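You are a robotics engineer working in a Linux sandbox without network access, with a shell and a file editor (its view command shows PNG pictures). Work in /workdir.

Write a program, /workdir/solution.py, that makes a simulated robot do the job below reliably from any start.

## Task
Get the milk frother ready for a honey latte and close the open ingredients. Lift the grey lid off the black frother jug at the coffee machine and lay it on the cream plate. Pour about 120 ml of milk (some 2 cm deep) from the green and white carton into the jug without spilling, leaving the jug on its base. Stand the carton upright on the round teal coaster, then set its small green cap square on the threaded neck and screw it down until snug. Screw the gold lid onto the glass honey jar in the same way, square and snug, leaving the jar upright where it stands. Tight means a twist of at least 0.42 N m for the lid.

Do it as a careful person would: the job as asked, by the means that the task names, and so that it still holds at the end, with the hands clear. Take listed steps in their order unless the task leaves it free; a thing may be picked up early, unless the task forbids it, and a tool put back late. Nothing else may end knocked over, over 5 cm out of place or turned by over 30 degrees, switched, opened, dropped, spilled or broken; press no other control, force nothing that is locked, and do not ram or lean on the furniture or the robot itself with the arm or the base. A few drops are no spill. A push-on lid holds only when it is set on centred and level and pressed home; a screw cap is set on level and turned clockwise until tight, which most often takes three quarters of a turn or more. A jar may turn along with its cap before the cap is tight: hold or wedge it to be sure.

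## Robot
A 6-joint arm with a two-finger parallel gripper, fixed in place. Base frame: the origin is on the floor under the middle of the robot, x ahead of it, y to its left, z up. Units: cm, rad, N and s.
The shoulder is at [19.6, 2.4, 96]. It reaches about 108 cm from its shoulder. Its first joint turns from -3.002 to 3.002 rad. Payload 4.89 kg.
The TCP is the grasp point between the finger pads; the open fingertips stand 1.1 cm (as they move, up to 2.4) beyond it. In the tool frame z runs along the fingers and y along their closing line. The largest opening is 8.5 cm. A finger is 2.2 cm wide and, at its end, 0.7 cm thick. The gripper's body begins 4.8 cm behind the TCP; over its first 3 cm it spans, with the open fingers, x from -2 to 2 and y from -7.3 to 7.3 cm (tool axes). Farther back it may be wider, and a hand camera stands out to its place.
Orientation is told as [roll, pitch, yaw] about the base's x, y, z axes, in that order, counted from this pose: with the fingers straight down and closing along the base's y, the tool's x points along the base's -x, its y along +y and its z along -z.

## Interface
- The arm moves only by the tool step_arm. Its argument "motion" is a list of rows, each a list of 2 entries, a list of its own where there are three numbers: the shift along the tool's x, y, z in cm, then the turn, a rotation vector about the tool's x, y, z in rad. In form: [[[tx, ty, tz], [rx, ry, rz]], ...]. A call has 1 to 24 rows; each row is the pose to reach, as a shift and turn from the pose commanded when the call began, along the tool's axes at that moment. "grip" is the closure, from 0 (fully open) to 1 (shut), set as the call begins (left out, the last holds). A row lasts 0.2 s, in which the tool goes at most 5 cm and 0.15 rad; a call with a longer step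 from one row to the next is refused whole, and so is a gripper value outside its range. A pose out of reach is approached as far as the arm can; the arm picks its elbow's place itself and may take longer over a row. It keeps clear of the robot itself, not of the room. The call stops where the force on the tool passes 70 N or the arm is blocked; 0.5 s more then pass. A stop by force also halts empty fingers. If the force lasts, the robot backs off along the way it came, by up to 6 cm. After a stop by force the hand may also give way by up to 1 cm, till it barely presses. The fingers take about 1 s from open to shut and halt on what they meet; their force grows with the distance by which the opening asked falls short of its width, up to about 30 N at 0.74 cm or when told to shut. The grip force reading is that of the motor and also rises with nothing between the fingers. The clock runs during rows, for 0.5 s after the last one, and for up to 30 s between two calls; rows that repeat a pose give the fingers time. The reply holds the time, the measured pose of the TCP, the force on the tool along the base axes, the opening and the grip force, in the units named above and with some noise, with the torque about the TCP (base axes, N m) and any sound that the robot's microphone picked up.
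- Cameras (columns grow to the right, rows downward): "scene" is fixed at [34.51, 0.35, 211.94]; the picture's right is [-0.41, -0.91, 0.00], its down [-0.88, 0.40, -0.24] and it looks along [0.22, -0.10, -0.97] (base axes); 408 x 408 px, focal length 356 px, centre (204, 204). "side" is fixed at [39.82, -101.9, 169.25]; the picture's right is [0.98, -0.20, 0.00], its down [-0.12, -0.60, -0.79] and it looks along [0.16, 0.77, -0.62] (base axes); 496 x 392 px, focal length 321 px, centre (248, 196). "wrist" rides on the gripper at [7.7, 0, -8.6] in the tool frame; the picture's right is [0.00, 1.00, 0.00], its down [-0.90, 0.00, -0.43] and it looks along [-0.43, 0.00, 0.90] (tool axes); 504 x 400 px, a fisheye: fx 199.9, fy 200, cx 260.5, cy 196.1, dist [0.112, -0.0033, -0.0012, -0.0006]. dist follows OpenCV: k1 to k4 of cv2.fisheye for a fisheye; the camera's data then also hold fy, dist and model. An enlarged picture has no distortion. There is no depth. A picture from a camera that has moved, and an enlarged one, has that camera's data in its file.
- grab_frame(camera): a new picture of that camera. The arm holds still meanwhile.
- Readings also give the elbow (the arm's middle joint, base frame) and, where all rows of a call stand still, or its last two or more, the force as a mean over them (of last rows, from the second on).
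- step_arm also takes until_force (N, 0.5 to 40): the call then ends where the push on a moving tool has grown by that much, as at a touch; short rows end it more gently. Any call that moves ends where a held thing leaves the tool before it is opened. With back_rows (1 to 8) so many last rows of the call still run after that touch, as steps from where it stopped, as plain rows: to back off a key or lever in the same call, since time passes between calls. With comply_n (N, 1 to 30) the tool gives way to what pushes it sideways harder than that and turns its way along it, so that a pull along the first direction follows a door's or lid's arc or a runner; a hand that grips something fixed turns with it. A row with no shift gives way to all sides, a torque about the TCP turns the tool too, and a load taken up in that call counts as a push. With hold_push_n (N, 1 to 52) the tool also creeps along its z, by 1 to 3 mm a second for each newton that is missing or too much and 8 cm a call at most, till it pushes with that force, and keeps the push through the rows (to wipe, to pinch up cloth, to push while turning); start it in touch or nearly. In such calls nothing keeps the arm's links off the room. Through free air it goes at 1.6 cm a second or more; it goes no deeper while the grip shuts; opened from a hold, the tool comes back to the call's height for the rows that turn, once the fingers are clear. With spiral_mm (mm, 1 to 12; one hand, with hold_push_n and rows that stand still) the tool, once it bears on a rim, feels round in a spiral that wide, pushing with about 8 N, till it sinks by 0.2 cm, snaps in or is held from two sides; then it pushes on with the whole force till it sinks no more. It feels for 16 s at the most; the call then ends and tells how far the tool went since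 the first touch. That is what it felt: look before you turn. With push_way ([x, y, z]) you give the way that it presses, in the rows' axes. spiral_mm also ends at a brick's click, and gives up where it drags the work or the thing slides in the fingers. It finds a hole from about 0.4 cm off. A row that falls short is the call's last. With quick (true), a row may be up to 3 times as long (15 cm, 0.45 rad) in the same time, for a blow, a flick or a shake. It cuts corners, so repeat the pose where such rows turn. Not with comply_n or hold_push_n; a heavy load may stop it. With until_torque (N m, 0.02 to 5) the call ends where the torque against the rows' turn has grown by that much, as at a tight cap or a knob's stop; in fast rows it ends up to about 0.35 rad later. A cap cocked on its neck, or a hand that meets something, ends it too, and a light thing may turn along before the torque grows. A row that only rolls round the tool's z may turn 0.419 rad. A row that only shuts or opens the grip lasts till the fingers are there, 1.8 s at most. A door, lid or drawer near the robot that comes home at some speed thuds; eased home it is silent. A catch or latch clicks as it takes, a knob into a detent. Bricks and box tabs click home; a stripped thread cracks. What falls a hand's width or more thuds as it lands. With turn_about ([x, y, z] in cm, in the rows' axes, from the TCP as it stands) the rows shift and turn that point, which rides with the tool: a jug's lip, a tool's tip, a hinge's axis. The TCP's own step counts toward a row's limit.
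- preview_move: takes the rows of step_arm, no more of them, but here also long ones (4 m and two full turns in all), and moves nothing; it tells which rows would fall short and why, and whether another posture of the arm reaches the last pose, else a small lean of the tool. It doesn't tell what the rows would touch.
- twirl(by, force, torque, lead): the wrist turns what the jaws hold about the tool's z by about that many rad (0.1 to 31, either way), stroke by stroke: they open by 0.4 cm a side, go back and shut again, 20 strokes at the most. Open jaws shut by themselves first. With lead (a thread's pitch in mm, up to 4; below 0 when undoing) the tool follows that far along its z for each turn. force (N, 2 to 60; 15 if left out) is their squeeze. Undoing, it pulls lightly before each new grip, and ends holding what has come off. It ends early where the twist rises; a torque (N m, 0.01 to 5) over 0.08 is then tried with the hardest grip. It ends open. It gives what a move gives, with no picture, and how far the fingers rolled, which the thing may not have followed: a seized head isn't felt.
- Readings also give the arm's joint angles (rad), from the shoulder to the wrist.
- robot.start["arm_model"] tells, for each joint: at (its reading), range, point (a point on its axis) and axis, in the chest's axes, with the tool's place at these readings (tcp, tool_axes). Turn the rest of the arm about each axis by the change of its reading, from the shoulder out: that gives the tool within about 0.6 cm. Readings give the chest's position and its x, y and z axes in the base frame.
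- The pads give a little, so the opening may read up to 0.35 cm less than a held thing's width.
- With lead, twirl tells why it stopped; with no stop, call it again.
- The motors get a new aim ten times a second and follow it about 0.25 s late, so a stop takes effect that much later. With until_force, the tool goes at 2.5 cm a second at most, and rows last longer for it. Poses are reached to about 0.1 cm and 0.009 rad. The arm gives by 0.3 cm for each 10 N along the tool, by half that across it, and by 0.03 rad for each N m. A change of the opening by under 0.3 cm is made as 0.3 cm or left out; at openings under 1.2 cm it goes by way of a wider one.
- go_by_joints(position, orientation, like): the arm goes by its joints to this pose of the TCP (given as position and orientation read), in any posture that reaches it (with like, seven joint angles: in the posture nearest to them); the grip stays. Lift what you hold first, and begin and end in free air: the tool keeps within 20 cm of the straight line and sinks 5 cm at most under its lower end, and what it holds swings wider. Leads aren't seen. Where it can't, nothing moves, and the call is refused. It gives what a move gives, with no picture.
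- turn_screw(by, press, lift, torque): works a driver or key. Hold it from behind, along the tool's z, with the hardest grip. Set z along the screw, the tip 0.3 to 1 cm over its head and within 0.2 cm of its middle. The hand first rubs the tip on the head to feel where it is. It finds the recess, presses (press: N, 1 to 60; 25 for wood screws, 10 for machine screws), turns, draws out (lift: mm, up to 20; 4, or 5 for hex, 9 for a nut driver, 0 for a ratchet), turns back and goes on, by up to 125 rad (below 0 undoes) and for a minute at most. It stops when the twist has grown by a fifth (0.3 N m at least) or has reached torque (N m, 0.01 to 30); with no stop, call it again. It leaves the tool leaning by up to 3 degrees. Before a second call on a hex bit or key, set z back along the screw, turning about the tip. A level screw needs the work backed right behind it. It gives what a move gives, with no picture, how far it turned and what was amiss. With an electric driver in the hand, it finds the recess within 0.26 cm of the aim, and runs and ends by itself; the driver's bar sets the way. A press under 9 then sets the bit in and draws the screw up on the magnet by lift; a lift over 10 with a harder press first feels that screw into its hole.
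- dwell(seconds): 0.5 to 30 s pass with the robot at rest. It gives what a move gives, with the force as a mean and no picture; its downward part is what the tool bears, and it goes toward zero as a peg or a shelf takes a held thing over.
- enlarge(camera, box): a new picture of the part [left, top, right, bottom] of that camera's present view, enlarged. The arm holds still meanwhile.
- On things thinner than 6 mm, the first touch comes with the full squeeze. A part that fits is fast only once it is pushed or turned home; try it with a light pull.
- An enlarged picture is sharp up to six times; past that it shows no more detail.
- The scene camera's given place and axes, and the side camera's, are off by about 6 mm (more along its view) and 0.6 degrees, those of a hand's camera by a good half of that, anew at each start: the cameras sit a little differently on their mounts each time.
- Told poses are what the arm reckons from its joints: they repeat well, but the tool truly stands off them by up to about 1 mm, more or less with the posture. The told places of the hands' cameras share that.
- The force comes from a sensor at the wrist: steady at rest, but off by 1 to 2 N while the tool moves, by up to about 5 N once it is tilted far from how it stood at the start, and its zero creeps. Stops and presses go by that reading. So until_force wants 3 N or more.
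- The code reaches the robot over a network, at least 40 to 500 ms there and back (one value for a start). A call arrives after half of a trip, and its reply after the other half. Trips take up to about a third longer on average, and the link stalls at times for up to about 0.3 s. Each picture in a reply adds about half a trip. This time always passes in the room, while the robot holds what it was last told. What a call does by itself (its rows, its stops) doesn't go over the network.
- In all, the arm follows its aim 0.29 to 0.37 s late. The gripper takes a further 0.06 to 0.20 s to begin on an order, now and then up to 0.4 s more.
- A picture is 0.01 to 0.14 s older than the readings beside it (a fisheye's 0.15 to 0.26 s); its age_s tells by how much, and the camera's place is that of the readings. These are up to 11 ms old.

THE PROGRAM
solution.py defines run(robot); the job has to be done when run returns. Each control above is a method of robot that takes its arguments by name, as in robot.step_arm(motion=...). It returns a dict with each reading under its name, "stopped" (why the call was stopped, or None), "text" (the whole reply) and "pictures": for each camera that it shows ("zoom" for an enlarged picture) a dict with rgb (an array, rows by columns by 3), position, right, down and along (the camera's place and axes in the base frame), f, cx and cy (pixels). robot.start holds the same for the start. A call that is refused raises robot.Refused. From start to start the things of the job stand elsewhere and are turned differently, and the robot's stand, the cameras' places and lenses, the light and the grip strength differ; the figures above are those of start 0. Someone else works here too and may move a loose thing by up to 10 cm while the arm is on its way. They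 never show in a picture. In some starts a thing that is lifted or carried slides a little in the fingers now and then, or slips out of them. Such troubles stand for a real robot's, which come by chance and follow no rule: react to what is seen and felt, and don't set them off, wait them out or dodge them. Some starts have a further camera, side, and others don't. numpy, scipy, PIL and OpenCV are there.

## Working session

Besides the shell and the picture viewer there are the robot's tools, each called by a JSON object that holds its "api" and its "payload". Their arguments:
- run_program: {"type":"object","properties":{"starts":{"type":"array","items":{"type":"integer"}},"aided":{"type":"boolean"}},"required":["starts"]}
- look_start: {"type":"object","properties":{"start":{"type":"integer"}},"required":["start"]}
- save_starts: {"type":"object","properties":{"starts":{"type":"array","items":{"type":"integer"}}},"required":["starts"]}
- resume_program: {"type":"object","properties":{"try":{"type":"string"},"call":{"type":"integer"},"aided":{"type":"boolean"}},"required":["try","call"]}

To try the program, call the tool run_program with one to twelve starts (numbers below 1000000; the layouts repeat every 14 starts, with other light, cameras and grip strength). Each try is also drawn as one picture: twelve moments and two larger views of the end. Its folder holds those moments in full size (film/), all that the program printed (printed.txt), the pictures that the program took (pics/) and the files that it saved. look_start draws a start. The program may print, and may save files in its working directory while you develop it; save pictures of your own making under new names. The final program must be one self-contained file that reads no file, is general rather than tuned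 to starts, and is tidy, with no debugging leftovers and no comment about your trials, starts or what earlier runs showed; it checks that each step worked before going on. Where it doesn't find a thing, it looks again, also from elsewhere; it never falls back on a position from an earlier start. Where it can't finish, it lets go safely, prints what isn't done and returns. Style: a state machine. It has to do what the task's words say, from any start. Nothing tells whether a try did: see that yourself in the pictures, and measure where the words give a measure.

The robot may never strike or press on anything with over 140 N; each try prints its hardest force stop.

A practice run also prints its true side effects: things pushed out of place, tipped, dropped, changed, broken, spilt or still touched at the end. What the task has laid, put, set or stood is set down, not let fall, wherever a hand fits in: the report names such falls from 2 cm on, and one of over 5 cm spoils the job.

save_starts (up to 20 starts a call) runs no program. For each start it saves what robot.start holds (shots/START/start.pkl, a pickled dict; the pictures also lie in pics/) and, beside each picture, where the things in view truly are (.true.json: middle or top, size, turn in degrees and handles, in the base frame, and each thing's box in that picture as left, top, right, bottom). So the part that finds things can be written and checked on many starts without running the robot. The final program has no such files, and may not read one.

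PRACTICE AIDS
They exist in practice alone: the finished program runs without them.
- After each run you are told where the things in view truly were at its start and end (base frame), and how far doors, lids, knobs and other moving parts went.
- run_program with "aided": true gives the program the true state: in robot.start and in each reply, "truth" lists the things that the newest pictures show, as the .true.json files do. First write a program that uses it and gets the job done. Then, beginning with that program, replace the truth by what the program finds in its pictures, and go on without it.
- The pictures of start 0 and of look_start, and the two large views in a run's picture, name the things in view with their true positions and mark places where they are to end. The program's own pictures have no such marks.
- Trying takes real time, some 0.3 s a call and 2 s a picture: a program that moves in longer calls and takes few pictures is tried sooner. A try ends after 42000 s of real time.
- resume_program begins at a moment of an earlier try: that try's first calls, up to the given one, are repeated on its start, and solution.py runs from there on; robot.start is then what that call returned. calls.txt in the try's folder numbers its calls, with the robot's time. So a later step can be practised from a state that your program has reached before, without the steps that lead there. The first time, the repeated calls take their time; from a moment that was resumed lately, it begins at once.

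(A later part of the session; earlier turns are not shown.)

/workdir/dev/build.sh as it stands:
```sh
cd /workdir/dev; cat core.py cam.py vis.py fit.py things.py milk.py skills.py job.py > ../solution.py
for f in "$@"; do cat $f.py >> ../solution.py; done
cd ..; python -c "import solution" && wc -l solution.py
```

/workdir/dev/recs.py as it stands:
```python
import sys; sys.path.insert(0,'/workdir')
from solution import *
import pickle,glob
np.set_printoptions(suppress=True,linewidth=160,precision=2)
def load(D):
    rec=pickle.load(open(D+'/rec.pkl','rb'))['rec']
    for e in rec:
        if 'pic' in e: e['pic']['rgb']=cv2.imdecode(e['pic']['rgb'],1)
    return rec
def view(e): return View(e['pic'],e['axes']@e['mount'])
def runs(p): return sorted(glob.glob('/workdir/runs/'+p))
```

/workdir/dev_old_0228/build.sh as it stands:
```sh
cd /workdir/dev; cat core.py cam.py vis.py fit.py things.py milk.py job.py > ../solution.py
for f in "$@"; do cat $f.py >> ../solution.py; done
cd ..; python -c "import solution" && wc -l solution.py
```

```bash
cd /workdir/dev; for f in t27.py t28.py t29.py t30.py resume.py x4.py dump.py ed.py; do echo "### $f"; cat $f; done; ls ../runs | tail -30
```

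```text
### t27.py
import pickle,glob,sys,numpy as np
for D in sorted(glob.glob('/workdir/runs/'+sys.argv[1])):
    try: rec=pickle.load(open(D+'/rec.pkl','rb'))['rec']
    except Exception: continue
    for st,k,v in (('screw_cap','cap','milk carton'),('screw_gold_lid','gold','preserve jar')):
        o=[]; y0=None
        for e in rec:
            if (e['state']==st or k=='gold' and e['state']=='tighten_gold_lid') and e['by'][1] in('twist','feel','relax','grip') and k in e['truth']:
                r=e['reply']; c,t=e['truth'][k],e['truth'][v]; rel=t['yaw']-c['yaw']
                if y0 is None: y0=rel; v0=t['yaw']
                if e['by'][1]=='twist' and e['by'][2]!='set_on' and np.any(np.array(e['args']['motion'])): o.append('%d:F%.0f T%.2f r%d v%d%s'%(e['n'],r['wrist_force'][2],r['torque'][2],(rel-y0)%360,(v0-t['yaw']+180)%360-180,'*' if r['stopped'] else ''))
                if e['by'][2]=='set_on' and e['by'][1]=='feel': o.append('set(%.2f)'%np.hypot(*(np.array(c['centre'])-t['centre'])[:2]))
        if o: print(D[-2:],k,' '.join(o),'end r%d v%d'%((rel-y0)%360,(v0-t['yaw']+180)%360-180))
### t28.py
# pour summary + measured levels
import sys; sys.path.insert(0,'/workdir/dev'); sys.path.insert(0,'/workdir')
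from recs import *
for D in runs(sys.argv[1]):
    rec=pickle.load(open(D+'/rec.pkl','rb'))['rec']; print(D.split('/')[-1])
    for e in rec:
        r=e['reply']; s=e['snap']; h=s['hold']
        if e['state']=='pour' and 'position' in r:
            t=e['truth']['milk carton']
            print('  ',e['n'],e['by'][1:3],len(e['args'].get('motion',[])),'t%.1f'%r['clock'],'W%.2f'%-r.get('mean force',r['wrist_force'])[2],'tilt',t['tilt'],'g%.0f'%r['grip_force'],'drop %.1f lean %.2f'%(h['drop'],h['lean']),'V%.0f jug%.0f'%(s['in_carton'],s['in_jug']),(r['stopped'] or '')[:60],r.get('sound',''))
        if 'pic' in e and e['by'][1]=='check_milk':
            p=dict(e['pic']); p['rgb']=cv2.imdecode(p['rgb'],1); v=View(p,e['axes']@e['mount'])
            print('   LEVEL',e['n'],'%.0f'%milk_in_jug(v,e['places']['jug']))
### t29.py
from recs import *
class J(Job):
    def __init__(s,drop,lean):
        s.places={'jug':np.array([72,19.2,116.8])}
        foot=np.array([56.,-20,COUNTER]); g=Stance(foot+CARTON_GRASP*UP-0.6*heading(0),0.0,CARTON_PITCH)
        s.hold=Hold('carton',6.6,g,foot+CARTON_HEIGHT*UP,None,drop,lean)
T=np.radians(np.arange(20,96,7.5)); print('tilt     ',np.degrees(T))
for drop in (0,0.6,1.2,1.8,2.4,3.0):
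    j=J(drop,-0.02*drop); ob=Obstacles([[72,19.2,4.55,116.8]],[],6.6,())
    print('drop',drop,np.array([ob.room([j.pouring_pose(t)]) for t in T]))
for v in (900,830,700,600,500,400,300): print(v,round(math.degrees(tilt_for(v)),1))
### t30.py
from recs import *
tiles=[]
for D in runs(sys.argv[1]):
    for e in load(D):
        if 'pic' in e and e['by'][1]=='check_milk':
            v=view(e); rim=e['places']['jug']; tr=np.array(e['truth']['frother jug']['centre'])
            away=math.atan2(*(rim-v.position)[1::-1]); sp=np.array([heading(away+a) for a in np.linspace(-1.5,1.5,121)])
            depths=np.arange(7.0,13.5,0.02); best=[]
            for r in np.arange(3.8,4.5,0.02):
                pts=rim+r*sp[:,None]-depths[:,None]*UP
                rgb,_=v.sample(pts)
                k=(rim[2]-v.position[2])/(pts[...,2]-v.position[2]); cross=v.position[:2]+(pts[...,:2]-v.position[:2])*k[...,None]
                vis=np.linalg.norm(cross-rim[:2],axis=2)<4.0
                ch=ndimage.gaussian_filter1d(0.5*np.log(rgb.mean(axis=2)+0.02),3,axis=1,order=1)
                s=(abs(ch)/(abs(ch)+0.01)*vis).sum(axis=0)
                best.append((s.max(),r,depths[s.argmax()]))
            s,r,d=max(best); print(D[-2:],e['n'],'rimerr',(rim-tr)[:2],'cam h %.1f off %.1f'%(v.position[2]-rim[2],gap(v.position,rim)),'r %.2f depth %.2f score %.0f'%(r,d,s),'| at 4.18: %.2f'%best[19][2],'reading %.0f'%milk_in_jug(v,rim))
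            if milk_in_jug(v,rim)==0:
                im=np.clip(v.rgb*6,0,1)**0.7; im=(im[:,:,::-1]*255).astype(np.uint8).copy()
                for dd,c in ((11.95,(0,0,255)),(12.5,(0,255,0))):
                    for p in v.pixels(rim+4.17*sp[::6]-dd*UP): cv2.circle(im,(int(p[0]),int(p[1])),1,c,-1)
                tiles.append(cv2.resize(im,(600,600)))
cv2.imwrite('m.png',np.hstack(tiles))
### resume.py
import pickle,sys,os,base64,numpy as np
D,n,snip=sys.argv[1],int(sys.argv[2]),sys.argv[3]
d=pickle.load(open('/workdir/runs/%s/rec.pkl'%D,'rb')); rec=d['rec']
pics=[e for e in rec if 'pic' in e and e['n']<=n]; snap=dict(places=pics[-1]['places'],mount=pics[-1]['mount'])
mv=[e for e in rec if 'pic' not in e and e['n']<=n][-1]
if 'snap' in rec[n]: snap=rec[n]['snap']
w=[e for e in pics if e['call']=='grab_frame'][-1]; lens=dict(w['pic']); lens['rgb']=np.zeros((400,504,3),np.uint8)
import zlib
h=snap.get('hold')
if h:
    p=dict([e for e in pics if e['n']==h['n']][0]['pic']); h['pic']=p
snap.pop('held',None)
blob=base64.b64encode(zlib.compress(pickle.dumps((snap,lens,w['tcp'],w['axes'],mv['reply'])))).decode()
os.system('sh /workdir/dev/build.sh debug >/dev/null')
open('/workdir/solution.py','a').write('''
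import base64,zlib
def run(robot):
    snap,lens,tcp,axes,reply=pickle.loads(zlib.decompress(base64.b64decode("%s")))
    spy=Spy(robot); spy.n=%d; spy.start=dict(reply,pictures={'wrist':lens}); job=Job(spy); spy.job=job; spy_on(job,spy)
    job.eyes.lens_pose=tcp,axes; job.eyes.mount=snap.pop('mount'); h=snap.pop('hold'); job.__dict__.update(snap)
    if h:
        h['pic']['rgb']=cv2.imdecode(h['pic']['rgb'],1)
        job.hold=Hold(h['name'],h['opening'],Stance(*h['grasp']),h['origin'],View(h['pic'],h['shift'],h['part']),h['drop'],h['lean'])
    try: experiment(job,job.arm,spy)
    except Exception as e: log(traceback.format_exc()); print(traceback.format_exc()[-400:])
    save(job,spy)
'''%(blob,n)+open(snip).read())
### x4.py
def experiment(job,arm,robot):
    sc=View(robot._r.grab_frame(camera='scene')['pictures']['scene']); box=sc.box(job.places['jug'],9)
    def shot(n): 
        p=robot._r.enlarge(camera='scene',box=box)['pictures']['zoom']; cv2.imwrite('x%d.png'%n,p['rgb'][:,:,::-1])
    ready,steep=tilt_for(job.in_carton+90),tilt_for(job.in_carton-120-SPARE)
    shot(0)
    arm.follow(job.tip(ready,steep,0.1))
    for k in range(1,4): shot(k); print(arm.weight(),arm.clock)
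    arm.follow(job.tip(steep,ready,0.13)); shot(4)
    arm.follow(job.tip(ready,0,0.09)); shot(5)
### dump.py
import pickle,sys,numpy as np,glob,re
# dump.py dirglob (state | from to) [truthkey]
key=sys.argv[-1] if len(sys.argv)>3 and not sys.argv[-1].isdigit() else None
J=lambda v,n=2:' '.join(('%.'+str(n)+'f')%x for x in v)
for D in sorted(glob.glob('/workdir/runs/'+sys.argv[1])):
    print(D.split('/')[-1])
    for e in pickle.load(open(D+'/rec.pkl','rb'))['rec']:
        if (sys.argv[2].isdigit() and int(sys.argv[2])<=e['n']<=int(sys.argv[3])) or e['state'] in sys.argv[2].split(','):
            r=e['reply']
            if 'pic' in e: print(e['n'],'pic',e['by'][1]); continue
            a={k:(round(float(v),2)) for k,v in e['args'].items() if k!='motion'}
            t=e['truth'].get(key) if key else None; h=e['snap'].get('hold')
            st=re.sub(r'stopped in row (\d+): (the )?(\w+ \w+).*',r'STOP\1 \3',r['stopped'] or '')[:40]
            print(e['n'],e['by'][1],len(e['args'].get('motion',[])),*['%s=%s'%(k.split('_')[-1] if k[0]=='u' else k[:4],v) for k,v in a.items()],'t%.1f'%r['clock'],'|',J(r['position']),'q%.2f'%r['joint angles'][6],'F',J(r.get('mean force',r['wrist_force']),1),'T%.2f'%r['torque'][2],'w%.2f g%.0f'%(r['width'],r['grip_force']),'d%.2f'%h['drop'] if h else '',st,r.get('sound',''),'| %s y%d t%d'%(J(t['centre'],1),t['yaw'],t['tilt']) if t else '')
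### ed.py
def sub(f,a,b):
    p='/workdir/dev/'+f; s=open(p).read(); assert s.count(a)==1,(f,s.count(a),a); open(p,'w').write(s.replace(a,b))
015_start30
015_start31
015_start32
015_start33
015_start34
015_start35
015_start36
015_start37
016_start33
017_start32
018_start0
019_start38
019_start39
019_start40
019_start41
020_start42
020_start43
020_start44
020_start45
020_start46
020_start47
021_start47
022_start42
023_start47
023_start48
023_start49
023_start50
023_start51
023_start52
024_start51
```

```bash
cd /workdir/dev; sh build.sh; python t28.py '023*'; python t27.py '023*'; python t29.py
```

```text
1483 solution.py
023_start47
   70 ['go', 'travel'] 17 t126.4 W8.00 tilt 0 g17 drop -0.1 lean 0.00 V711 jug0  
   72 ['pour', 'g'] 15 t131.0 W7.80 tilt 75 g18 drop 0.0 lean 0.00 V711 jug0  
   74 ['pour', 'g'] 2 t132.8 W7.90 tilt 86 g17 drop 0.1 lean 0.00 V711 jug120  
   75 ['weight', 'meter'] 2 t134.1 W7.58 tilt 86 g18 drop 0.1 lean 0.00 V711 jug120  
   76 ['weight', 'meter'] 2 t135.4 W7.25 tilt 86 g18 drop 0.1 lean 0.00 V711 jug120  
   77 ['pour', 'g'] 21 t140.6 W6.70 tilt 0 g17 drop 0.1 lean 0.00 V711 jug120  
   LEVEL 97 114
023_start48
   69 ['go', 'travel'] 15 t121.6 W8.00 tilt 1 g22 drop 0.0 lean 0.00 V692 jug0  
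   71 ['pour', 'g'] 15 t125.9 W7.80 tilt 76 g22 drop 0.0 lean 0.00 V692 jug0  
   73 ['pour', 'g'] 2 t127.7 W7.60 tilt 86 g22 drop 0.7 lean 0.00 V692 jug120  
   74 ['weight', 'meter'] 2 t128.9 W7.31 tilt 86 g22 drop 0.7 lean 0.00 V692 jug120  
   75 ['weight', 'meter'] 2 t130.2 W6.90 tilt 86 g22 drop 0.7 lean 0.00 V692 jug120  
   76 ['pour', 'g'] 17 t134.5 W5.40 tilt 1 g22 drop 0.7 lean 0.00 V692 jug120  
   LEVEL 95 114
023_start49
   LEVEL 87 0
   LEVEL 91 187
   122 ['go', 'travel'] 22 t241.3 W7.90 tilt 0 g19 drop -0.1 lean 0.00 V800 jug0  
   124 ['pour', 'g'] 14 t246.3 W7.90 tilt 68 g20 drop 0.0 lean 0.00 V800 jug0  
   126 ['pour', 'g'] 3 t248.9 W7.70 tilt 83 g20 drop 0.1 lean 0.00 V800 jug120  
   127 ['weight', 'meter'] 2 t250.4 W7.57 tilt 83 g21 drop 0.1 lean 0.00 V800 jug120  
   128 ['weight', 'meter'] 2 t251.9 W7.24 tilt 83 g20 drop 0.1 lean 0.00 V800 jug120  
   129 ['pour', 'g'] 21 t257.1 W7.00 tilt 0 g19 drop 0.1 lean 0.00 V800 jug120  
   LEVEL 148 114
023_start50
   70 ['go', 'travel'] 20 t131.7 W9.50 tilt 1 g18 drop 0.0 lean 0.00 V684 jug0  
   72 ['pour', 'g'] 15 t136.3 W9.70 tilt 77 g18 drop 0.5 lean -0.01 V684 jug0  
   74 ['pour', 'g'] 2 t138.5 W9.70 tilt 87 g19 drop 0.5 lean -0.01 V684 jug120  
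   75 ['weight', 'meter'] 2 t139.8 W9.49 tilt 87 g19 drop 0.5 lean -0.01 V684 jug120  
   76 ['weight', 'meter'] 2 t141.1 W9.01 tilt 87 g19 drop 0.5 lean -0.01 V684 jug120  
   77 ['pour', 'g'] 17 t145.4 W8.80 tilt 0 g18 drop 0.5 lean -0.01 V684 jug120  
   LEVEL 97 153
   LEVEL 101 150
023_start51
   69 ['go', 'travel'] 15 t128.3 W8.50 tilt 0 g19 drop 3.1 lean 0.00 V633 jug0  
   LEVEL 88 0
   LEVEL 92 140
   124 ['go', 'travel'] 20 t219.6 W7.30 tilt 2 g20 drop 0.4 lean -0.01 V649 jug0  
   126 ['pour', 'g'] 16 t224.4 W7.90 tilt 78 g20 drop 1.8 lean -0.04 V649 jug0  
   128 ['pour', 'g'] 2 t226.3 W7.70 tilt 88 g20 drop 1.8 lean -0.04 V649 jug120  
   129 ['weight', 'meter'] 2 t227.7 W7.31 tilt 88 g19 drop 1.8 lean -0.04 V649 jug120  
   130 ['weight', 'meter'] 2 t229.0 W6.95 tilt 88 g20 drop 1.8 lean -0.04 V649 jug120  
   131 ['pour', 'g'] 19 t233.8 W5.80 tilt 1 g19 drop 1.8 lean -0.04 V649 jug120  
   LEVEL 149 92
   LEVEL 153 91
   185 ['go', 'travel'] 21 t325.1 W5.20 tilt 0 g20 drop 0.0 lean 0.00 V499 jug92  
   187 ['pour', 'g'] 17 t330.2 W6.40 tilt 83 g20 drop 0.0 lean 0.00 V499 jug92  
   189 ['pour', 'g'] 2 t332.1 W6.40 tilt 90 g20 drop 0.0 lean 0.00 V499 jug120  
   190 ['pour', 'g'] 18 t336.6 W6.20 tilt 1 g20 drop 0.0 lean 0.00 V499 jug120  
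   LEVEL 208 140
023_start52
   LEVEL 88 0
   LEVEL 92 186
   125 ['go', 'travel'] 22 t197.9 W5.90 tilt 0 g22 drop 0.0 lean 0.00 V710 jug0  
   127 ['pour', 'g'] 15 t202.1 W6.40 tilt 75 g23 drop 0.2 lean 0.00 V710 jug0  
   129 ['pour', 'g'] 2 t203.8 W6.20 tilt 86 g23 drop 0.2 lean 0.00 V710 jug120  
   130 ['weight', 'meter'] 2 t204.9 W5.87 tilt 86 g23 drop 0.2 lean 0.00 V710 jug120  
   131 ['weight', 'meter'] 2 t206.0 W5.50 tilt 86 g23 drop 0.2 lean 0.00 V710 jug120  
   132 ['pour', 'g'] 19 t210.7 W5.10 tilt 0 g22 drop 0.2 lean 0.00 V710 jug120  
   LEVEL 151 92
   LEVEL 155 92
   188 ['go', 'travel'] 22 t297.3 W4.40 tilt 0 g22 drop 0.0 lean 0.00 V597 jug92  
   190 ['pour', 'g'] 16 t301.7 W4.90 tilt 79 g23 drop 0.6 lean 0.00 V597 jug92  
   192 ['pour', 'g'] 2 t303.4 W4.80 tilt 86 g23 drop 1.2 lean 0.00 V597 jug120  
   193 ['pour', 'g'] 17 t307.5 W4.70 tilt 0 g22 drop 1.2 lean 0.00 V597 jug120  
   LEVEL 212 119
47 cap set(0.10) 132:F22 T0.04 r137 v1 133:F1 T-0.07 r257 v-3* 135:F22 T0.22 r261 v-2 136:F21 T0.25 r266 v-1 end r266 v0
47 gold set(0.10) 168:F17 T0.07 r134 v3 169:F1 T-0.05 r247 v20* 171:F17 T0.26 r247 v22 172:F20 T0.28 r248 v24 184:F53 T0.41 r252 v25 185:F52 T0.60 r258 v25 end r258 v26
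48 cap set(0.00) 125:F15 T0.03 r136 v0 126:F2 T-0.12 r253 v-3* 128:F16 T0.15 r258 v-3 129:F15 T0.23 r263 v-3 end r263 v-3
48 gold set(0.10) set(0.22) set(0.00) 169:F17 T0.07 r137 v2 170:F2 T-0.02 r248 v2* 172:F16 T0.23 r248 v4 173:F17 T0.24 r249 v7 185:F52 T0.43 r254 v7 186:F52 T0.52 r259 v7 187:F50 T0.56 r260 v12 end r259 v13
49 cap set(0.00) 173:F23 T0.04 r137 v1 174:F1 T-0.04 r257 v-1* 176:F23 T0.20 r260 v1 177:F22 T0.18 r263 v4 end r262 v5
49 gold set(0.00) 209:F17 T0.04 r137 v0 210:F1 T-0.07 r247 v1* 212:F17 T0.20 r248 v3 213:F17 T0.25 r247 v6 225:F52 T0.38 r253 v6 226:F52 T0.53 r258 v6 227:F53 T0.58 r260 v9 end r260 v10
50 cap set(0.10) 136:F20 T0.03 r136 v1 137:F0 T-0.07 r255 v-4* 139:F21 T0.16 r259 v-3 140:F21 T0.19 r262 v-1 end r263 v-1
50 gold set(0.00) 177:F17 T0.07 r138 v0 178:F1 T-0.02 r247 v-2* 180:F17 T0.22 r248 v0 181:F20 T0.26 r249 v2 193:F51 T0.41 r253 v3 194:F53 T0.56 r258 v3 end r258 v4
51 cap set(0.10) 239:F13 T0.02 r135 v2 240:F14 T0.10 r249 v25 242:F14 T0.04 r249 v30 243:F12 T0.05 r250 v35 244:F12 T0.00 r249 v41 245:F13 T0.14 r253 v54 247:F14 T0.18 r258 v54 248:F14 T0.23 r260 v57 end r259 v58
51 gold set(0.10) 282:F13 T0.06 r136 v1 283:F1 T-0.03 r248 v13* 285:F14 T0.23 r248 v15 286:F14 T0.22 r248 v18 298:F54 T0.40 r252 v19 299:F51 T0.49 r256 v20 300:F50 T0.57 r258 v24 end r259 v24
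52 cap set(0.00) 242:F15 T0.02 r135 v0 243:F2 T-0.03 r253 v-2* 245:F15 T0.14 r256 v0 246:F13 T0.15 r259 v2 end r259 v2
52 gold set(0.00) 278:F15 T0.08 r137 v1 279:F1 T-0.02 r248 v2* 281:F16 T0.16 r248 v5 282:F16 T0.21 r247 v8 294:F52 T0.40 r253 v8 295:F52 T0.58 r258 v8 end r258 v9
tilt      [20.  27.5 35.  42.5 50.  57.5 65.  72.5 80.  87.5 95. ]
drop 0 [1.02 0.97 0.89 0.77 0.59 1.37 2.35 3.2  3.38 3.25 3.37]
drop 0.6 [0.82 0.7  0.56 0.38 0.15 0.88 1.81 2.64 3.23 3.03 3.1 ]
drop 1.2 [ 0.69  0.43  0.23 -0.   -0.28  0.39  1.28  2.08  2.77  2.86  2.86]
drop 1.8 [ 0.7   0.21 -0.1  -0.39 -0.71 -0.09  0.75  1.51  2.18  2.72  2.66]
drop 2.4 [ 0.85  0.15 -0.38 -0.76 -1.12 -0.56  0.23  0.95  1.6   2.14  2.5 ]
drop 3.0 [ 1.12  0.27 -0.45 -1.05 -1.52 -1.02 -0.29  0.4   1.02  1.55  1.99]
900 66.5
830 73.7
700 79.7
600 82.7
500 85.8
400 88.9
300 92.0
```

```bash
cd /workdir/dev; python t30.py '023*'; ls ../runs/014_start3 ../runs/023_start51; cat recs.py; cat pics.py
```

```text
47 97 rimerr [-0.04 -0.09] cam h 15.2 off 12.5 r 3.80 depth 9.30 score 49 | at 4.18: 9.84 reading 114
48 95 rimerr [ 0.13 -0.05] cam h 16.2 off 8.6 r 3.96 depth 9.44 score 62 | at 4.18: 9.84 reading 114
49 87 rimerr [-0.   -0.02] cam h 15.8 off 12.7 r 3.90 depth 11.66 score 33 | at 4.18: 12.14 reading 0
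49 91 rimerr [ 0.02 -0.03] cam h 15.9 off 12.8 r 3.82 depth 7.74 score 38 | at 4.18: 8.56 reading 187
49 148 rimerr [ 0.03 -0.01] cam h 15.8 off 12.7 r 3.80 depth 9.26 score 47 | at 4.18: 9.88 reading 114
50 97 rimerr [0.1  0.02] cam h 15.7 off 8.8 r 3.94 depth 8.70 score 59 | at 4.18: 9.10 reading 153
50 101 rimerr [0.11 0.02] cam h 15.7 off 8.8 r 4.38 depth 9.60 score 50 | at 4.18: 9.34 reading 150
51 88 rimerr [-0.  -0.1] cam h 14.9 off 8.5 r 4.10 depth 12.20 score 58 | at 4.18: 12.38 reading 0
51 92 rimerr [ 0.01 -0.13] cam h 15.0 off 8.5 r 4.00 depth 9.34 score 57 | at 4.18: 9.32 reading 140
51 149 rimerr [-0.   -0.15] cam h 14.8 off 8.7 r 3.94 depth 9.76 score 61 | at 4.18: 10.30 reading 92
51 153 rimerr [ 0.04 -0.13] cam h 14.9 off 8.5 r 4.10 depth 10.16 score 61 | at 4.18: 10.34 reading 91
51 208 rimerr [-0.01 -0.14] cam h 14.8 off 8.4 r 4.10 depth 9.24 score 68 | at 4.18: 9.44 reading 140
52 88 rimerr [ 0.03 -0.04] cam h 15.3 off 8.7 r 3.98 depth 11.62 score 57 | at 4.18: 12.14 reading 0
52 92 rimerr [ 0.01 -0.06] cam h 15.4 off 8.8 r 3.92 depth 11.48 score 43 | at 4.18: 12.10 reading 186
52 151 rimerr [ 0.05 -0.04] cam h 15.2 off 8.8 r 4.04 depth 9.78 score 61 | at 4.18: 10.30 reading 92
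52 155 rimerr [ 0.06 -0.03] cam h 15.2 off 8.9 r 3.98 depth 9.86 score 56 | at 4.18: 10.40 reading 92
52 212 rimerr [ 0.04 -0.03] cam h 15.4 off 8.8 r 4.04 depth 9.50 score 60 | at 4.18: 10.04 reading 119
../runs/014_start3:
calls.txt
film.png
log.txt
printed.txt
rec.pkl
solution.py

../runs/023_start51:
calls.txt
film
film.png
log.txt
pics
printed.txt
rec.pkl
solution.py
import sys; sys.path.insert(0,'/workdir')
from solution import *
import pickle,glob
np.set_printoptions(suppress=True,linewidth=160,precision=2)
def load(D):
    rec=pickle.load(open(D+'/rec.pkl','rb'))['rec']
    for e in rec:
        if 'pic' in e: e['pic']['rgb']=cv2.imdecode(e['pic']['rgb'],1)
    return rec
def view(e): return View(e['pic'],e['axes']@e['mount'])
def runs(p): return sorted(glob.glob('/workdir/runs/'+p))
import pickle,sys,cv2,numpy as np
cols,S=int(sys.argv[1]),int(sys.argv[2]); ims=[]
for a in sys.argv[3:]:
    d,ns=a.split(':'); rec=pickle.load(open('/workdir/runs/'+d+'/rec.pkl','rb'))['rec']
    for e in rec:
        if 'pic' in e and (str(e['n']) in ns.split(',') or e['by'][1] in ns.split(',')):
            im=cv2.imdecode(e['pic']['rgb'],1)[:,:,::-1]; k=S/max(im.shape[:2]); im=cv2.resize(im,None,fx=k,fy=k,interpolation=cv2.INTER_AREA)
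            c=np.zeros((S,S,3),np.uint8); c[:im.shape[0],:im.shape[1]]=im[:S,:S]; cv2.putText(c,'%s %d %s'%(d.split('start')[-1],e['n'],e['by'][1]),(2,12),0,.4,(0,0,255)); ims.append(c)
while len(ims)%cols: ims.append(np.zeros_like(ims[0]))
cv2.imwrite('/workdir/dev/m.png',np.vstack([np.hstack(ims[i:i+cols]) for i in range(0,len(ims),cols)]))
```

```bash
cd /workdir/dev; python pics.py 4 400 023_start47:97 023_start48:95 023_start49:148 023_start50:97 023_start51:149,208 023_start52:151,212; cat ../runs/014_start3/printed.txt | tail -20
```

```text
6.9 6.93 0.7
6.6 6.76 6.0
6.3 6.64 19.5
6.45 6.68 11.6
weight 8.26 {'name': 'milk carton', 'centre': [43.3, -9.0, 109.1], 'size': [6.9, 6.9, 23.3], 'yaw': -121.0, 'tilt': 1, 'foot_top_z': [97.4, 120.8]}
{'name': 'milk carton', 'centre': [72.0, 12.5, 117.2], 'size': [6.9, 6.9, 23.3], 'yaw': -180.0, 'tilt': 1, 'foot_top_z': [105.5, 128.9]} 6.68 11.2
milk 101 carton 0 t 224
```

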